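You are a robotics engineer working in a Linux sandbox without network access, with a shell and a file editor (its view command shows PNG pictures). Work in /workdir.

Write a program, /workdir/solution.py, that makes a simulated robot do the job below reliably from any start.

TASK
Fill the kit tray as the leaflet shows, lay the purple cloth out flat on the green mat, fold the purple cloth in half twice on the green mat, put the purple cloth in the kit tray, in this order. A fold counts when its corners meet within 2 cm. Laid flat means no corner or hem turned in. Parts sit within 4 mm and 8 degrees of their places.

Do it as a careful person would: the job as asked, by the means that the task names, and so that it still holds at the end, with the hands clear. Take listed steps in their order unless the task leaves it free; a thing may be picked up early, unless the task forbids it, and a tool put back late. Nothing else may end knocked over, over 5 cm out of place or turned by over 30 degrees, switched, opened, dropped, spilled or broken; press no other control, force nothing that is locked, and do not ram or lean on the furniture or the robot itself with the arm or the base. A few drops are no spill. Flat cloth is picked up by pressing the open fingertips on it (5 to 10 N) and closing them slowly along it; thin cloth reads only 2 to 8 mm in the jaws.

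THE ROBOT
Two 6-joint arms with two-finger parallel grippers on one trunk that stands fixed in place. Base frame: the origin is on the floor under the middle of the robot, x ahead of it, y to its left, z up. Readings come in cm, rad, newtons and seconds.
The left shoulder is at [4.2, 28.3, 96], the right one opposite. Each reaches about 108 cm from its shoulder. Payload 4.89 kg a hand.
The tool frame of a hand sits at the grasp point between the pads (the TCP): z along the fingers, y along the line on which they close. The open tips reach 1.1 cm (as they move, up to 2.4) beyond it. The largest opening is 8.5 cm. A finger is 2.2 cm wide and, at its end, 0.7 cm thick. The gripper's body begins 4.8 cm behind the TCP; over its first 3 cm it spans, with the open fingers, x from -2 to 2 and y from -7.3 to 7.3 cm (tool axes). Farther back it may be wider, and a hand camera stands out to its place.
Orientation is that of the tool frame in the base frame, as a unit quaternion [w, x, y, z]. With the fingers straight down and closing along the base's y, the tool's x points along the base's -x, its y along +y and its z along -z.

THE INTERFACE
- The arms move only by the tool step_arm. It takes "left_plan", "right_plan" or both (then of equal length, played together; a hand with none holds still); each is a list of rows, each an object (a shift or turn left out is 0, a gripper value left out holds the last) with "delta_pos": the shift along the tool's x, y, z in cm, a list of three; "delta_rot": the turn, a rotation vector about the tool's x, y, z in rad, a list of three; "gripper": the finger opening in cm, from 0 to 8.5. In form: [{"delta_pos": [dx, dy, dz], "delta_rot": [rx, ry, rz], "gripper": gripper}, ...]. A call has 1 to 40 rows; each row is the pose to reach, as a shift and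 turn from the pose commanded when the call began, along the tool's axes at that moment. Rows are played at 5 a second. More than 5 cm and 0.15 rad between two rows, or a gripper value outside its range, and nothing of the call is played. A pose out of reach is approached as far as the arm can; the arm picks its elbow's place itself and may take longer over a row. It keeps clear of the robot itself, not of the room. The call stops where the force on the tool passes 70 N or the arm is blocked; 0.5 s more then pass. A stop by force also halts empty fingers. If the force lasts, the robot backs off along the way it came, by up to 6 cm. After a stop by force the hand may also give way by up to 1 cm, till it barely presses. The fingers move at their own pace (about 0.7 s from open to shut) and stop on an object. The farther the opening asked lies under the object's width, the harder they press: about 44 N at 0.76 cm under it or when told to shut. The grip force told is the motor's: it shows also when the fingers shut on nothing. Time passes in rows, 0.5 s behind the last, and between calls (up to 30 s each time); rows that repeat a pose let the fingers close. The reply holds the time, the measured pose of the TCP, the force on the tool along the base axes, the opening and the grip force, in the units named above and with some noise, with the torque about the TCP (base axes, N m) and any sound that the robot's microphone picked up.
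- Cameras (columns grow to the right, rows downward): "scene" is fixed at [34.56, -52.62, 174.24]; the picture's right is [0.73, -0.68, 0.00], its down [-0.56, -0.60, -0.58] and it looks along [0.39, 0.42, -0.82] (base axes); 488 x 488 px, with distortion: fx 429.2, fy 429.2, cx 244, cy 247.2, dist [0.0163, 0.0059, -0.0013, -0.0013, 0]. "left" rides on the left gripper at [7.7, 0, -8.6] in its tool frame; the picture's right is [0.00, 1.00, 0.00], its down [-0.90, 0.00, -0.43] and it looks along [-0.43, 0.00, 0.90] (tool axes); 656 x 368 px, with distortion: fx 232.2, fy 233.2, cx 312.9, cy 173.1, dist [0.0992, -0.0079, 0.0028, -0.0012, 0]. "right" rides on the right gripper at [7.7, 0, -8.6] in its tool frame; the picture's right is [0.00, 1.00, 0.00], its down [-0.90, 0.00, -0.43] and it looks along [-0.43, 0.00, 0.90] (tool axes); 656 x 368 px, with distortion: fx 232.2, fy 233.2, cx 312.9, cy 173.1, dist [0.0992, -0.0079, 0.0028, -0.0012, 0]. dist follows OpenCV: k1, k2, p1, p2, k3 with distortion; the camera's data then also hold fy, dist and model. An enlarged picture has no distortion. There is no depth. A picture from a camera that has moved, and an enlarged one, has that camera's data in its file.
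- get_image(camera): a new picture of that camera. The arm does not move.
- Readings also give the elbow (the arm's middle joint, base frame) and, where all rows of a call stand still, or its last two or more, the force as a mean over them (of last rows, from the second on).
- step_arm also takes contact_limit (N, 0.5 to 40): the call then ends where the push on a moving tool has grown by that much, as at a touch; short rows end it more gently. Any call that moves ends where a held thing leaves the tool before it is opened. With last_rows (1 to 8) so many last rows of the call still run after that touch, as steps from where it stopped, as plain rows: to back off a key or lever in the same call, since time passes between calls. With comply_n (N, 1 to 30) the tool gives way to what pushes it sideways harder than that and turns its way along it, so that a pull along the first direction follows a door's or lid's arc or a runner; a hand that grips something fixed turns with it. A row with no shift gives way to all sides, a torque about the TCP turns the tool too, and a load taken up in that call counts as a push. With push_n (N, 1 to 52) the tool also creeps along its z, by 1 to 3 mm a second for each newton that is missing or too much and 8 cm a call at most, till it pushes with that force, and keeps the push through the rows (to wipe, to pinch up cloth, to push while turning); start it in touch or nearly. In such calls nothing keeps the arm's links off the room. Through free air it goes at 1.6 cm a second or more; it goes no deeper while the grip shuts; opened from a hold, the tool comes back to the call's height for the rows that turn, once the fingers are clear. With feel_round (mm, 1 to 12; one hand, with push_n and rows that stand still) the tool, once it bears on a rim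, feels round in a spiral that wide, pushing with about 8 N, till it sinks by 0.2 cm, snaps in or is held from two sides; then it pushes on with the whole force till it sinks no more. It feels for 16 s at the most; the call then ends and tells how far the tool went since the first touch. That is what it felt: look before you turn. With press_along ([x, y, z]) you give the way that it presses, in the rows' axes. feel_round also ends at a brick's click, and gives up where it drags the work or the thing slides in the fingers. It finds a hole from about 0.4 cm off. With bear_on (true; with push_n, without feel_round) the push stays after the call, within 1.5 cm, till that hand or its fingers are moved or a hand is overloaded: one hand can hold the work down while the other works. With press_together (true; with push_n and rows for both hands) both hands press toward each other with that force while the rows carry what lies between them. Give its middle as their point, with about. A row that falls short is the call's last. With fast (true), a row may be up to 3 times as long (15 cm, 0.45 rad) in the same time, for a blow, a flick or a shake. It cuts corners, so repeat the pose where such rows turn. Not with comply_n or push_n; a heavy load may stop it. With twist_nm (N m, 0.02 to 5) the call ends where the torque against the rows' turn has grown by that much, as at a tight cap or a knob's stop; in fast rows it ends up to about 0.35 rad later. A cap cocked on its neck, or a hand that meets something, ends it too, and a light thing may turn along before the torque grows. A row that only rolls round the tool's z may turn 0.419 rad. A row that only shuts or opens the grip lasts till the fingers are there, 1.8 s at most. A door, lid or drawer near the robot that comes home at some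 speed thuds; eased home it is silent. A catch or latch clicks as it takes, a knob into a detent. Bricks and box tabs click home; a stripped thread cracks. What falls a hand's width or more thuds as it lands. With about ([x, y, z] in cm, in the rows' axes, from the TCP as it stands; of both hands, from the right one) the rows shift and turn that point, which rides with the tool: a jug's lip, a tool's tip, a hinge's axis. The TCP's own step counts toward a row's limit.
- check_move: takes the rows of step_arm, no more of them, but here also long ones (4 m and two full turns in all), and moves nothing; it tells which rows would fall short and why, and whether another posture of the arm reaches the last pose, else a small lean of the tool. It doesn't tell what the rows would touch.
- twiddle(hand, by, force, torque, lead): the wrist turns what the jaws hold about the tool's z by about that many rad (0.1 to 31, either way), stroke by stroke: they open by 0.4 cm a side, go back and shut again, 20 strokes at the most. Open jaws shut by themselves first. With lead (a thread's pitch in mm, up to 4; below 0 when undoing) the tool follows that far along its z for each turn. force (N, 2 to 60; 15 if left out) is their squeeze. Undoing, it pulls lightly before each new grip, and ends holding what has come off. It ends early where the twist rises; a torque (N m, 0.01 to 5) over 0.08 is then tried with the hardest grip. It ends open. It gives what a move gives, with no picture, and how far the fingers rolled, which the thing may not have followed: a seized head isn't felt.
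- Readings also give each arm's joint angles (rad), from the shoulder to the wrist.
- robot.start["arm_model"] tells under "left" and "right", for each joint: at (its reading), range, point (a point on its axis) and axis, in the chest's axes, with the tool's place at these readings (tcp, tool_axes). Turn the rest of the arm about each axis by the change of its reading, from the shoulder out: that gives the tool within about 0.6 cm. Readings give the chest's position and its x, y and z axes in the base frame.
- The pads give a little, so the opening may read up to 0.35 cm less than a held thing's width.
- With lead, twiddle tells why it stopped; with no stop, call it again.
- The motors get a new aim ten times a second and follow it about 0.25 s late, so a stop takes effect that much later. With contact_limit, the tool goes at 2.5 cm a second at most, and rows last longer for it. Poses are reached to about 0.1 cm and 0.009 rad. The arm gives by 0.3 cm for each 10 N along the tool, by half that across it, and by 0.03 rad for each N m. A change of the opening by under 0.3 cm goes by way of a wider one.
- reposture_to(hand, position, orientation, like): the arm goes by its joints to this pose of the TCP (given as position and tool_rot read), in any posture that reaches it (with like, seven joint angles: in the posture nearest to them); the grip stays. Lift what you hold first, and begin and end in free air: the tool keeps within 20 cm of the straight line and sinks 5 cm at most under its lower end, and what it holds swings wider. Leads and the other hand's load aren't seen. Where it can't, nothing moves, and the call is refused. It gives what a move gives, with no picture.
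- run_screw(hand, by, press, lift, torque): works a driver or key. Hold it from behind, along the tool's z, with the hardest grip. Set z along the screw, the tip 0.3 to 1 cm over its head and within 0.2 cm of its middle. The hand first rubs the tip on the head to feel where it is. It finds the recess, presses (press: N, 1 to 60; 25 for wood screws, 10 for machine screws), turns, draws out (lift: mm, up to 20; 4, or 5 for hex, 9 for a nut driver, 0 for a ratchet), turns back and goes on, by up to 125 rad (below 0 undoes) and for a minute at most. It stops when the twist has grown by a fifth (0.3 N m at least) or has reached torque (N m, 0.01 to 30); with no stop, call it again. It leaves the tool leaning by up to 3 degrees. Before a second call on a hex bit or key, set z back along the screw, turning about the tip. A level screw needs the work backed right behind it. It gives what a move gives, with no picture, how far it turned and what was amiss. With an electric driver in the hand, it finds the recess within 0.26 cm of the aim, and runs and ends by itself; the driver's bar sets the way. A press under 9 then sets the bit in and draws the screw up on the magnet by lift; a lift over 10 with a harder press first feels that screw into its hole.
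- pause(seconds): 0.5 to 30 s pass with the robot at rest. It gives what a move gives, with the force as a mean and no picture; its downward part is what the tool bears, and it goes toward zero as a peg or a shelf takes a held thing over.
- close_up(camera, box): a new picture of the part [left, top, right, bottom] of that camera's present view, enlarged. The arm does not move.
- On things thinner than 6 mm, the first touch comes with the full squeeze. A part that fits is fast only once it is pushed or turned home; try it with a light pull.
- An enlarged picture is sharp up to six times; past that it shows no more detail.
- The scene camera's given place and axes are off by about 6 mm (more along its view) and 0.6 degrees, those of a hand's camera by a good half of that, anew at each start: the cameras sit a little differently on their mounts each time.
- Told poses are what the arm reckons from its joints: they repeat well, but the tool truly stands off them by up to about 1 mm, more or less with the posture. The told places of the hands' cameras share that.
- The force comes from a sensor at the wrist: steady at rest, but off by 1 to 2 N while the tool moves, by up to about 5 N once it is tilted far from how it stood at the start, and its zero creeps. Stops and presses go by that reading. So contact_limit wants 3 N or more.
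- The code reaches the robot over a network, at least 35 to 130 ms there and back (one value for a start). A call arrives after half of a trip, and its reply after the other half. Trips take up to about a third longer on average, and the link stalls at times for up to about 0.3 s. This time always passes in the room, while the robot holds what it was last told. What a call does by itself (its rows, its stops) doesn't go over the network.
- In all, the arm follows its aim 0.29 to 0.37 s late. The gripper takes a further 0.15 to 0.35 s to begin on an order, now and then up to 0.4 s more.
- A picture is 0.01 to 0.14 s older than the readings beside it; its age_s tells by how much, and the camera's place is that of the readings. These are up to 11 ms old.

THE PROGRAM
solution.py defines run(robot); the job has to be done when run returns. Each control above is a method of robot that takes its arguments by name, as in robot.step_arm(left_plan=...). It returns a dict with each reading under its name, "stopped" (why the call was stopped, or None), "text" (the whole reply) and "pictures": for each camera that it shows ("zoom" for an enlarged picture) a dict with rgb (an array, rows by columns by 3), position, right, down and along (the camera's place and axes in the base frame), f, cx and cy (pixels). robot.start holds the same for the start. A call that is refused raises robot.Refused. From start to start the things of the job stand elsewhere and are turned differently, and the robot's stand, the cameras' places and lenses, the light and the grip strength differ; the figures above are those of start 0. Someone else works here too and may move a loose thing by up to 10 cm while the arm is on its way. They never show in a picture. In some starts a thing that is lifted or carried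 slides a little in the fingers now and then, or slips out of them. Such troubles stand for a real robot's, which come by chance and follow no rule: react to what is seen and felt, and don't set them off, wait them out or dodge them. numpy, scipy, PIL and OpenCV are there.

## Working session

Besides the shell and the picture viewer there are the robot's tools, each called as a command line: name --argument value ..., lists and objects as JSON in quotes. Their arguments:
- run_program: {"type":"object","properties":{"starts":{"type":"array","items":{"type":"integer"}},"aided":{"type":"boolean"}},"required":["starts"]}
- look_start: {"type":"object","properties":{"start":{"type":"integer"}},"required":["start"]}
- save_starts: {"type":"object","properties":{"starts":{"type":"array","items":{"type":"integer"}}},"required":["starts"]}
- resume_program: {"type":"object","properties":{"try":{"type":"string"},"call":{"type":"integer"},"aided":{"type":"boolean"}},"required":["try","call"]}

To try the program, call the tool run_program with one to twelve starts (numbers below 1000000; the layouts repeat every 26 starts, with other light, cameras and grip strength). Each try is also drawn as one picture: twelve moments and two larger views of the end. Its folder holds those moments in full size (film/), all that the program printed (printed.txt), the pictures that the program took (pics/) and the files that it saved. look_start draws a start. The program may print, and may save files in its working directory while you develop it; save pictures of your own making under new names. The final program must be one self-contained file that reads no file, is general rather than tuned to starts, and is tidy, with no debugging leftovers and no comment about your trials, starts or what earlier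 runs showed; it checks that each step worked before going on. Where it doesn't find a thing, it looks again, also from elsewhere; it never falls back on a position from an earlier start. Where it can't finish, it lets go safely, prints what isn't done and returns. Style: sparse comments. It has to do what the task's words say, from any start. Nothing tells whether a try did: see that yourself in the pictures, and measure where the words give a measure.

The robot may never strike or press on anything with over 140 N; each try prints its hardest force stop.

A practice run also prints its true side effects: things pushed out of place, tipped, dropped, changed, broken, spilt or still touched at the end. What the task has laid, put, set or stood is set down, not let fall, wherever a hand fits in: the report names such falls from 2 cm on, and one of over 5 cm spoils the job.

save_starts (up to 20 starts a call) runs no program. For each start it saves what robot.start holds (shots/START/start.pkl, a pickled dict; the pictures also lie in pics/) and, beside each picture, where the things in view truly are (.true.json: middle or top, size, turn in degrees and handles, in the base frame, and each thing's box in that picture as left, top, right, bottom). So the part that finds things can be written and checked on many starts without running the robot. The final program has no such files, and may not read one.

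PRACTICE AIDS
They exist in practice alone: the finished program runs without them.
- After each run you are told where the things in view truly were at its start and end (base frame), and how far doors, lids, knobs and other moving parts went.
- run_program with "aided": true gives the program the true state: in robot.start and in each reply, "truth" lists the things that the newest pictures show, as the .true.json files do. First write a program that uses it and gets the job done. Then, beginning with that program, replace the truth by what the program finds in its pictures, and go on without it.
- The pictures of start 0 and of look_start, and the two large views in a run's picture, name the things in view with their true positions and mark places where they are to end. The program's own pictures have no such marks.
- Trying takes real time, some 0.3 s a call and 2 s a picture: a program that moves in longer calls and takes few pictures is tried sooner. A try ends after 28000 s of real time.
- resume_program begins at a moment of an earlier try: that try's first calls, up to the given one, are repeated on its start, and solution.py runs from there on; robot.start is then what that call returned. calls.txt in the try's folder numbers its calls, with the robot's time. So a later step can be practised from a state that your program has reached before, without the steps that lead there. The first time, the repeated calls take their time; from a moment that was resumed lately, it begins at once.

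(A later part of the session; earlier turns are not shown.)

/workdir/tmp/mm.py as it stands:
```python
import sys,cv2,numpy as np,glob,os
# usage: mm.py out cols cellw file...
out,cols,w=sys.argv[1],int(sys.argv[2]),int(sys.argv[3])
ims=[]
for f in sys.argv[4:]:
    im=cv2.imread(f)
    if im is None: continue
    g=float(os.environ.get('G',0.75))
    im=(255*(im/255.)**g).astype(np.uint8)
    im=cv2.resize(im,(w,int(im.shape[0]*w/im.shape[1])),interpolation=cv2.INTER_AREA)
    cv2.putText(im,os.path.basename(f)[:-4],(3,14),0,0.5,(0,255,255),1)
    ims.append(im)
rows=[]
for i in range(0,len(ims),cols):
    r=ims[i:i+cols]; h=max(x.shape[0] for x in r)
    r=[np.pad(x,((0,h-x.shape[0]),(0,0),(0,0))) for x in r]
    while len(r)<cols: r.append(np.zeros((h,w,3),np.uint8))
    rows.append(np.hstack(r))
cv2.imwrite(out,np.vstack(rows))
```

View /workdir/tmp/m.png

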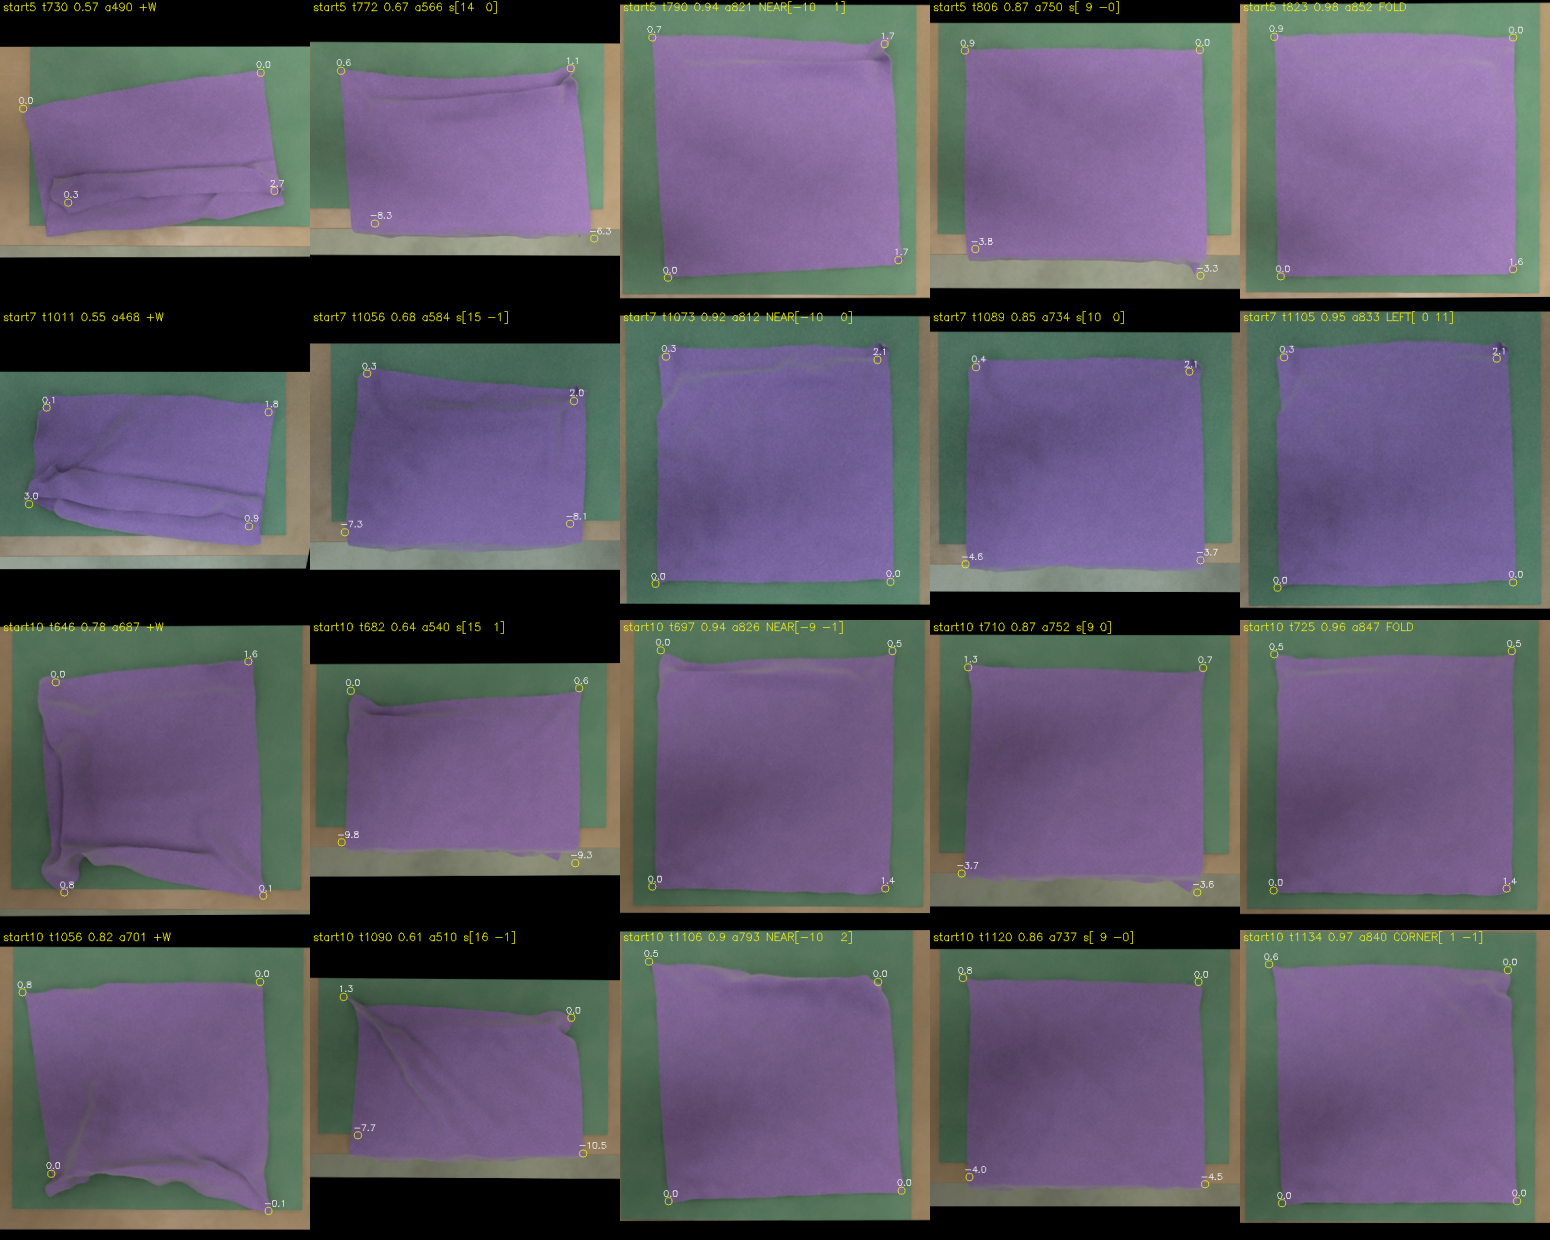

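View /workdir/tmp/m1.png

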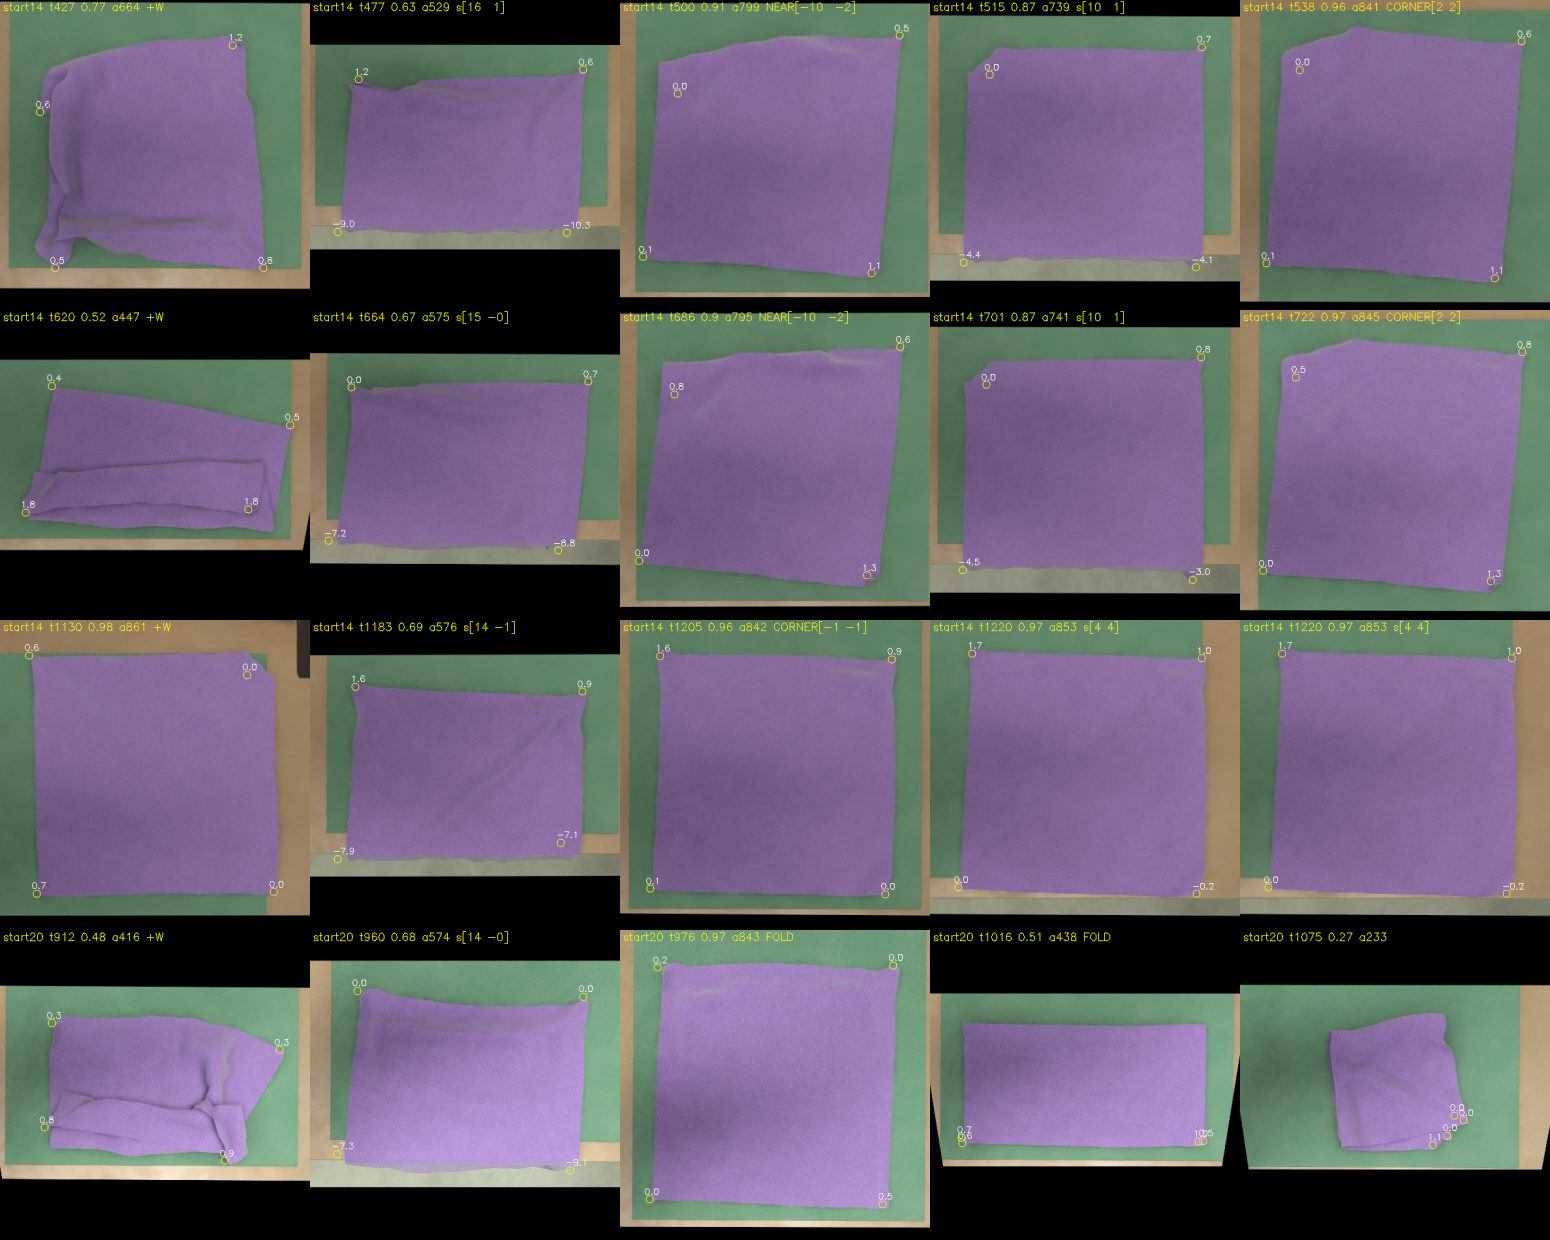

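```bash
cd /workdir; grep -n "carry\|pinched\|set down" runs/042_start8/log.txt | tail -32 | cut -c1-330; grep -h "carry" runs/042_start{7,24,25}/log.txt | cut -c1-330; ls runs/042_start8 | tail -20
```

```text
143:[ 1889|  674] pinched [[0.0, 32.0]]  | r p[72.5, -3.2, 79.2] F[1.3, -0.1, -2.6] o0.36 g18.2
144:[ 1905|  678] carry | STOP row 3 (right hand): touch | l p[83.6, -3.2, 94.6] F[-0.9, -0.1, -0.7] o0.36 g29.8 | r p[72.3, -3.2, 94.8] F[2.5, -0.9, -2.6] o0.36 g19.1
148:[ 2040|  713] pinched [[52.0, 0.0]]  | l p[83.6, 5.0, 78.6] F[0.2, -0.4, 0.2] o0.29 g29.2
156:[ 2134|  741] pinched [[-82.0, 0.0]]  | l p[86.8, 10.0, 78.7] F[1.4, -0.4, 1.1] o0.2 g18.4
162:[ 2252|  782] pinched [[-70.0, 0.0], [41.0, 0.0]]  | l p[79.0, 28.4, 78.2] F[0.9, 0.0, -0.3] o0.29 g21.8 | r p[75.2, 5.1, 78.4] F[0.5, -0.4, -0.7] o0.0 g7.4
163:[ 2306|  797] pinched [[41.0, 0.0]]  | r p[75.7, 5.6, 78.3] F[0.1, 0.1, -0.5] o0.33 g3.3
164:[ 2325|  802] carry | STOP row 4 (left hand): touch | l p[76.6, 8.7, 108.6] F[0.6, -1.0, 1.0] o0.29 g21.7 | r p[76.6, -15.7, 108.5] F[0.1, -0.1, -0.6] o0.33 g3.5
172:[ 2414|  834] pinched [[17.0, 23.0], [127.0, 0.0]]  | l p[71.5, -14.0, 78.6] F[1.5, -1.9, -1.3] o0.33 g29.5 | r p[89.4, -17.1, 78.4] F[-0.3, -0.2, -1.1] o0.29 g21.6
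173:[ 2442|  839] carry | STOP row 3 (right hand): touch | l p[76.6, 5.6, 108.7] F[0.3, -3.5, 0.5] o0.33 g29.9 | r p[76.6, -12.4, 108.6] F[0.0, 2.7, -0.8] o0.29 g21.4
180:[ 2608|  880] pinched [[-122.0, 23.0], [-33.0, 0.0]]  | l p[82.7, 9.3, 78.5] F[-1.8, -0.5, -1.3] o0.29 g29.6 | r p[70.4, 5.9, 78.8] F[3.5, -0.4, -0.4] o0.48 g30.0
181:[ 2642|  885] carry | STOP row 3 (left hand): touch | l p[76.5, 2.8, 108.6] F[1.1, -4.0, 0.7] o0.29 g29.1 | r p[76.6, -9.6, 108.6] F[0.5, 2.2, -0.4] o0.48 g29.9
186:[ 2731|  915] pinched [[44.0, 0.0]]  | l p[82.5, -3.2, 78.5] F[0.9, 0.0, 0.7] o0.29 g18.6
187:[ 2737|  917] carry | STOP row 5 (left hand): the held thing left the tool | l p[82.8, -3.0, 89.4] F[1.7, -1.0, -0.1] o0.0 g5.6 | r p[56.0, -37.9, 104.0] F[0.6, -0.3, -0.3] o5.04 g0.0
188:[ 2737|  917] set down [] | STOP row 5 (left hand): the held thing left the tool | l p[82.8, -3.0, 89.4] F[1.7, -1.0, -0.1] o0.0 g5.6 | r p[56.0, -37.9, 104.0] F[0.6, -0.3, -0.3] o5.04 g0.0
190:[ 2809|  943] pinched [[16.0, 0.0]]  | l p[83.3, -3.4, 78.3] F[0.4, -0.8, 0.5] o0.29 g7.6
191:[ 2818|  945] carry | STOP row 6 (left hand): the held thing left the tool | l p[83.7, -3.3, 91.3] F[1.5, -0.3, 0.1] o0.04 g0.0 | r p[56.1, -38.0, 103.9] F[0.1, -0.4, -0.3] o4.56 g0.0
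192:[ 2818|  945] set down ['left'] | STOP row 6 (left hand): the held thing left the tool | l p[83.7, -3.3, 91.3] F[1.5, -0.3, 0.1] o0.04 g0.0 | r p[56.1, -38.0, 103.9] F[0.1, -0.4, -0.3] o4.56 g0.0
194:[ 2915|  979] pinched [[39.0, 5.0]]  | l p[84.4, -4.6, 78.3] F[-1.2, -1.0, -0.9] o0.33 g29.7
195:[ 2924|  981] carry | STOP row 6 (left hand): the held thing left the tool | l p[84.7, -4.6, 92.4] F[2.4, -1.1, -1.0] o0.0 g24.4 | r p[56.2, -38.0, 103.8] F[1.1, -0.3, -1.4] o4.56 g0.0
196:[ 2924|  981] set down [] | STOP row 6 (left hand): the held thing left the tool | l p[84.7, -4.6, 92.4] F[2.4, -1.1, -1.0] o0.0 g24.4 | r p[56.2, -38.0, 103.8] F[1.1, -0.3, -1.4] o4.56 g0.0
198:[ 2984| 1005] pinched [[42.0, 2.0]]  | l p[84.0, -4.3, 78.8] F[1.5, -0.4, 0.3] o0.4 g28.6
199:[ 2996| 1007] carry | STOP row 7 (left hand): the held thing left the tool | l p[84.1, -4.4, 96.8] F[1.4, -0.2, 0.1] o0.0 g11.2 | r p[56.1, -38.0, 103.9] F[0.4, -0.4, -0.1] o4.56 g0.1
200:[ 2996| 1007] set down [] | STOP row 7 (left hand): the held thing left the tool | l p[84.1, -4.4, 96.8] F[1.4, -0.2, 0.1] o0.0 g11.2 | r p[56.1, -38.0, 103.9] F[0.4, -0.4, -0.1] o4.56 g0.1
202:[ 3059| 1031] pinched [[22.0, 14.0]]  | l p[85.8, -7.8, 78.6] F[1.1, -1.9, 0.3] o0.16 g30.0
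203:[ 3070| 1034] carry | STOP row 9 (left hand): the held thing left the tool | l p[85.7, -9.6, 101.8] F[2.7, -0.4, -4.6] o0.0 g24.5 | r p[56.2, -38.0, 103.8] F[2.3, -0.4, -1.4] o4.56 g0.1
204:[ 3070| 1034] set down [] | STOP row 9 (left hand): the held thing left the tool | l p[85.7, -9.6, 101.8] F[2.7, -0.4, -4.6] o0.0 g24.5 | r p[56.2, -38.0, 103.8] F[2.3, -0.4, -1.4] o4.56 g0.1
206:[ 3118| 1057] pinched [[-68.0, 0.0]]  | l p[75.0, 4.4, 78.5] F[0.8, -0.2, 0.3] o0.23 g28.1
213:[ 3235| 1093] pinched [[-11.0, 0.0], [29.0, 0.0]]  | l p[80.8, 22.9, 78.5] F[1.9, -0.7, 0.2] o0.0 g9.8 | r p[78.9, 3.9, 78.6] F[0.4, -0.5, -0.9] o0.23 g11.6
214:[ 3294| 1107] pinched [[-11.0, 0.0]]  | l p[81.6, 22.5, 78.7] F[1.5, -1.5, 0.7] o0.2 g30.2
215:[ 3311| 1110] carry | STOP row 11 (right hand): the held thing left the tool | l p[76.8, 6.6, 107.0] F[1.0, -0.9, -1.1] o0.2 g29.9 | r p[76.7, -11.7, 107.1] F[0.8, -0.8, 0.0] o0.0 g0.1
216:[ 3311| 1110] set down ['left'] | STOP row 11 (right hand): the held thing left the tool | l p[76.8, 6.6, 107.0] F[1.0, -0.9, -1.1] o0.2 g29.9 | r p[76.7, -11.7, 107.1] F[0.8, -0.8, 0.0] o0.0 g0.1
217:[ 3332| 1116] carry | STOP row 10 (left hand): the held thing left the tool | l p[82.2, -16.4, 121.6] F[0.9, -1.7, -3.5] o0.0 g25.0 | r p[56.0, -37.9, 104.1] F[0.8, -0.5, 0.5] o4.49 g0.2
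[  735|  348] carry | STOP row 11 (left hand): touch | l p[71.4, 22.1, 108.5] F[-0.2, -1.4, -0.5] o0.28 g23.3 | r p[71.4, 1.0, 108.5] F[0.2, 1.1, -0.2] o0.28 g23.7
[  964|  402] carry | STOP row 3 (left hand): touch | l p[71.5, 21.3, 108.5] F[-0.2, -2.4, -0.7] o0.32 g15.1 | r p[71.5, 1.8, 108.5] F[0.3, 2.2, -0.2] o0.24 g23.3
[ 1131|  443] carry | STOP row 5 (left hand): touch | l p[71.3, 22.8, 108.5] F[0.6, -2.3, -1.0] o0.24 g22.7 | r p[71.5, 0.4, 108.6] F[0.3, 2.2, 0.4] o0.24 g22.6
[ 1431|  546] carry | STOP row 4 (left hand): touch | l p[71.3, 24.6, 108.4] F[0.3, -3.7, -1.3] o0.32 g15.8 | r p[71.6, -1.5, 108.3] F[0.8, 2.9, 0.2] o0.2 g17.4
[ 1568|  593] carry | STOP row 6 (right hand): touch | l p[71.3, 24.8, 108.4] F[0.5, 0.3, -0.9] o0.16 g0.0 | r p[71.2, -1.6, 108.5] F[0.8, -0.6, -0.3] o0.28 g17.2
[ 1790|  668] carry | STOP row 5 (left hand): touch | l p[71.4, 22.0, 108.5] F[0.9, -2.4, -1.4] o0.24 g22.4 | r p[71.4, 1.0, 108.5] F[-0.1, 1.3, -0.5] o0.2 g23.3
[ 2108|  816] carry | STOP row 4 (left hand): touch | l p[80.9, 25.3, 94.5] F[0.6, -1.9, -1.6] o0.24 g10.5 | r p[79.8, -0.4, 94.5] F[0.1, 0.6, -0.6] o0.24 g23.3
[ 2313|  882] carry | STOP row 3 (left hand): touch | l p[71.4, 17.1, 108.3] F[0.4, -4.3, -1.1] o0.2 g22.6 | r p[71.5, 6.1, 108.6] F[0.1, 3.1, -0.1] o0.36 g22.9
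[ 2550|  948] carry | STOP row 3 (left hand): touch | l p[71.4, 19.6, 108.3] F[-0.1, -4.2, -1.7] o0.72 g17.3 | r p[71.4, 3.6, 108.5] F[1.0, 3.2, -0.2] o0.24 g23.0
[ 2699|  994] carry | STOP row 3 (left hand): touch | l p[71.4, 22.9, 108.5] F[-0.1, -4.3, -1.0] o0.32 g21.9 | r p[71.5, -0.0, 108.5] F[0.7, 2.8, -0.1] o0.2 g17.0
[ 2872| 1042] carry | STOP row 3 (left hand): touch | l p[71.3, 23.4, 108.4] F[0.5, -2.5, -1.5] o0.24 g18.4 | r p[71.5, -0.0, 108.5] F[-0.2, 1.8, -0.3] o0.28 g23.2
[ 3149| 1175] carry | STOP row 3 (left hand): touch | l p[80.6, 24.5, 94.5] F[0.4, -1.9, -1.0] o0.24 g22.5 | r p[80.7, -0.9, 94.5] F[0.2, 1.6, -0.4] o0.24 g23.1
[ 3258| 1213] carry | STOP row 3 (right hand): touch | l p[77.6, 11.5, 94.6] F[-0.2, -0.2, -2.2] o0.4 g22.5 | r p[67.8, 11.1, 94.7] F[0.6, -0.6, -0.4] o0.36 g14.9
[  788|  372] carry | STOP row 8 (left hand): touch | l p[76.4, 29.8, 108.4] F[-0.2, -2.5, -1.0] o0.23 g29.4 | r p[76.8, 3.3, 108.7] F[-1.3, 2.2, 0.8] o0.23 g37.6
[  956|  415] carry | STOP row 3 (left hand): touch | l p[76.5, 29.0, 108.6] F[-0.4, -2.0, 0.3] o0.2 g13.2 | r p[76.6, 4.4, 108.6] F[-1.0, 1.8, 0.2] o0.23 g37.6
[ 1428|  549] carry | STOP row 4 (right hand): touch | l p[76.4, 29.0, 108.5] F[-0.2, -2.2, 0.1] o0.2 g38.1 | r p[76.7, 4.5, 108.6] F[-1.1, 2.3, 0.2] o0.17 g37.9
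[ 1613|  610] carry | STOP row 3 (left hand): touch | l p[76.5, 23.6, 108.7] F[-1.3, -3.2, 0.3] o0.23 g26.2 | r p[77.0, 9.5, 108.6] F[-0.1, 3.3, 1.0] o0.23 g37.8
[ 1780|  670] carry | STOP row 3 (left hand): touch | l p[76.5, 25.8, 108.6] F[-0.2, -1.8, 0.3] o0.23 g20.4 | r p[76.9, 7.3, 108.6] F[-0.5, 1.4, 0.3] o0.23 g14.3
[ 1979|  722] carry | STOP row 4 (left hand): touch | l p[76.5, 25.8, 108.5] F[0.0, -3.1, 0.3] o0.29 g38.0 | r p[76.8, 7.0, 108.6] F[-1.2, 2.9, 0.1] o0.32 g29.0
[ 2234|  796] carry | STOP row 3 (left hand): touch | l p[76.4, 24.2, 108.4] F[0.6, -4.3, 0.4] o0.41 g38.1 | r p[76.8, 8.8, 108.8] F[-1.5, 4.0, -0.2] o0.43 g37.8
[ 2403|  840] carry | STOP row 16 (left hand): touch | l p[76.4, 30.3, 108.6] F[0.3, -2.5, 0.5] o0.2 g37.4 | r p[76.9, 2.6, 108.7] F[-1.5, 2.4, 0.2] o0.23 g33.2
[ 2611|  912] carry | STOP row 5 (left hand): touch | l p[76.5, 28.8, 108.4] F[0.6, -2.0, -0.4] o0.41 g5.3 | r p[76.8, 4.6, 108.6] F[-0.3, 1.4, 0.1] o0.2 g37.8
[ 2776|  995] carry | STOP row 4 (left hand): touch | l p[86.7, 30.0, 94.5] F[0.6, -2.1, 0.4] o0.23 g37.9 | r p[85.8, 5.0, 94.6] F[-0.4, 0.7, 0.6] o0.23 g37.9
[ 3150| 1105] carry | STOP row 3 (left hand): touch | l p[76.7, 20.8, 108.6] F[0.1, -1.6, 0.4] o0.23 g17.4 | r p[76.8, 12.2, 108.8] F[-1.2, 1.1, 0.1] o0.23 g15.5
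[ 3177| 1111] carry | STOP left hand short: row 26 (row 26: the arm would meet the other arm; short by 2.5 cm and 0.0 rad) | l p[64.7, 20.6, 82.9] F[-15.3, 3.1, -9.5] o0.23 g17.6 | r p[63.7, 12.4, 82.8] F[15.7, -3.1, 10.2] o0.23 g14.9
[  830|  364] carry | STOP row 7 (left hand): touch | l p[76.8, 25.5, 108.9] F[0.2, -3.2, 0.1] o0.21 g23.8 | r p[76.8, -2.7, 108.8] F[0.2, 2.7, -0.4] o0.44 g4.5
[ 1056|  416] carry | STOP row 4 (right hand): touch | l p[76.7, 23.7, 108.8] F[0.0, -3.5, 0.2] o0.21 g32.6 | r p[76.7, -0.8, 108.8] F[0.1, 2.8, 0.1] o0.29 g20.2
[ 1262|  485] carry | STOP row 5 (left hand): touch | l p[85.0, 23.9, 94.8] F[0.0, -2.6, 0.6] o0.23 g32.5 | r p[85.5, -2.0, 94.7] F[-0.1, 2.1, 0.0] o0.23 g32.9
[ 1444|  530] carry | STOP row 3 (right hand): touch | l p[82.6, 11.8, 94.9] F[-2.0, -0.6, 0.2] o0.31 g24.0 | r p[73.0, 11.7, 94.9] F[2.2, 0.7, 0.5] o0.88 g24.5
[ 1757|  610] carry | STOP row 4 (left hand): touch | l p[76.8, 18.9, 108.7] F[0.2, -3.1, 0.0] o0.39 g22.0 | r p[76.7, 4.2, 108.8] F[0.0, 2.2, 0.4] o0.39 g32.6
[ 2063|  695] carry | STOP row 23 (right hand): touch | l p[76.7, 30.2, 108.8] F[0.8, -2.6, 0.4] o0.23 g32.4 | r p[76.8, -7.1, 108.8] F[-0.3, 2.9, 0.4] o0.39 g5.2
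[ 2230|  753] carry | STOP row 4 (left hand): touch | l p[76.5, 23.7, 108.6] F[1.3, 0.3, 0.4] o0.0 g2.2 | r p[76.7, -1.0, 108.8] F[-0.2, -0.2, 0.0] o0.21 g32.4
[ 2543|  850] carry | STOP row 3 (left hand): touch | l p[76.6, 16.2, 108.7] F[0.6, -2.9, 0.3] o0.29 g33.7 | r p[76.7, 6.8, 108.8] F[-0.3, 3.1, 0.2] o0.23 g32.8
[ 2699|  899] carry | STOP row 8 (left hand): touch | l p[76.8, 26.2, 108.7] F[0.5, -3.8, -0.4] o0.21 g32.7 | r p[76.6, -3.3, 108.7] F[-1.2, 3.3, 0.7] o0.39 g32.9
[ 2878|  945] carry | STOP row 4 (right hand): touch | l p[76.6, 25.7, 108.7] F[0.8, -3.3, 0.3] o0.31 g32.8 | r p[76.8, -2.8, 108.8] F[-0.8, 4.2, 0.1] o0.31 g32.8
[ 3045|  992] carry | STOP row 24 (right hand): touch | l p[76.6, 31.0, 108.8] F[0.3, -3.1, 0.2] o0.21 g32.6 | r p[77.0, -8.0, 108.8] F[-0.9, 3.4, -0.4] o0.23 g24.8
[ 3223| 1046] carry | STOP row 3 (left hand): touch | l p[76.9, 17.2, 108.8] F[1.1, -3.3, 0.2] o0.21 g23.9 | r p[77.0, 5.9, 108.8] F[-1.7, 3.3, 0.0] o0.23 g32.7
v01_one.png
v02_two+.png
v03_two+.png
v04_slide.png
v05_two-.png
v06_slide.png
v07_fold.png
v08_fold.png
v09_one.png
v10_one.png
v11_two-.png
v12_two-.png
v13_two-.png
v14_one.png
v15_one.png
v16_one.png
v17_one.png
v18_one.png
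v19_one.png
v20_two-.png
```

```bash
cd /workdir; G=0.7 python3 tmp/mm.py tmp/m.png 4 380 runs/042_start8/v1[2-9]*.png; sed -n '176,217p' runs/042_start8/log.txt | grep look | cut -c1-200
```

```text
[ 2504|  856] look [[84.5, 11.1, 75.2], [73.6, 7.4, 79.4], [72.8, -15.5, 75.0], [70.0, 7.3, 79.7]] 0.28 79.7 area 237 off 2.33 sides [20.67, 42.74, 35.8, 13.07] flaws [0.53, 12.71, 2.49, 1.9] 
[ 2698|  902] look [[76.8, 5.7, 76.9], [77.6, -1.0, 76.1], [84.6, -1.3, 74.3], [82.4, -9.5, 76.2]] 0.2 79.8 area 170 off 1.9 sides [8.93, 9.88, 20.89, 16.2] flaws [1.19, 1.41, 3.4, 2.08] 
[ 2751|  926] look [[77.4, 6.2, 76.5], [79.0, -0.7, 77.1], [85.7, -2.5, 74.3], [84.0, -9.6, 76.1]] 0.19 80.0 area 163 off 2.58 sides [12.58, 8.92, 14.4, 17.06] flaws [1.17, 0.98, 2.79, 1.58] 
[ 2839|  960] look [[76.5, 7.1, 75.6], [79.9, 0.4, 76.0], [86.3, -3.1, 74.4], [82.9, -12.1, 74.5]] 0.19 80.6 area 165 off 2.37 sides [13.08, 11.38, 12.44, 16.02] flaws [1.32, 1.65, 2.36, 1.79] 
[ 2938|  991] look [[77.0, 6.9, 76.1], [80.7, -0.5, 75.0], [85.3, -2.2, 74.3], [81.8, -11.7, 74.3]] 0.19 80.1 area 164 off 2.04 sides [11.06, 12.45, 14.45, 15.35] flaws [1.21, 2.72, 1.59, 1.69] 
[ 3010| 1016] look [[76.3, 7.6, 75.1], [79.4, 1.5, 76.9], [86.5, -1.7, 74.7], [80.5, -10.9, 74.3]] 0.2 80.6 area 169 off 3.68 sides [14.3, 11.87, 10.65, 19.7] flaws [2.05, 1.71, 3.68, 2.09] 
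[ 3084| 1042] look [[73.7, 6.9, 74.6], [75.7, 2.0, 75.0], [88.0, -4.0, 74.3], [84.2, -8.1, 74.3]] 0.21 81.2 area 167 off 4.14 sides [12.87, 12.08, 9.71, 21.37] flaws [4.14, 1.25, 2.86, 2.17] 
[ 3159| 1071] look [[81.6, 29.8, 75.0], [82.4, 4.4, 77.2], [87.2, -4.1, 75.1], [76.1, 2.4, 75.1]] 0.31 77.7 area 263 off 4.85 sides [9.5, 24.1, 15.19, 36.54] flaws [0.71, 4.07, 2.57, 0.76] 
```

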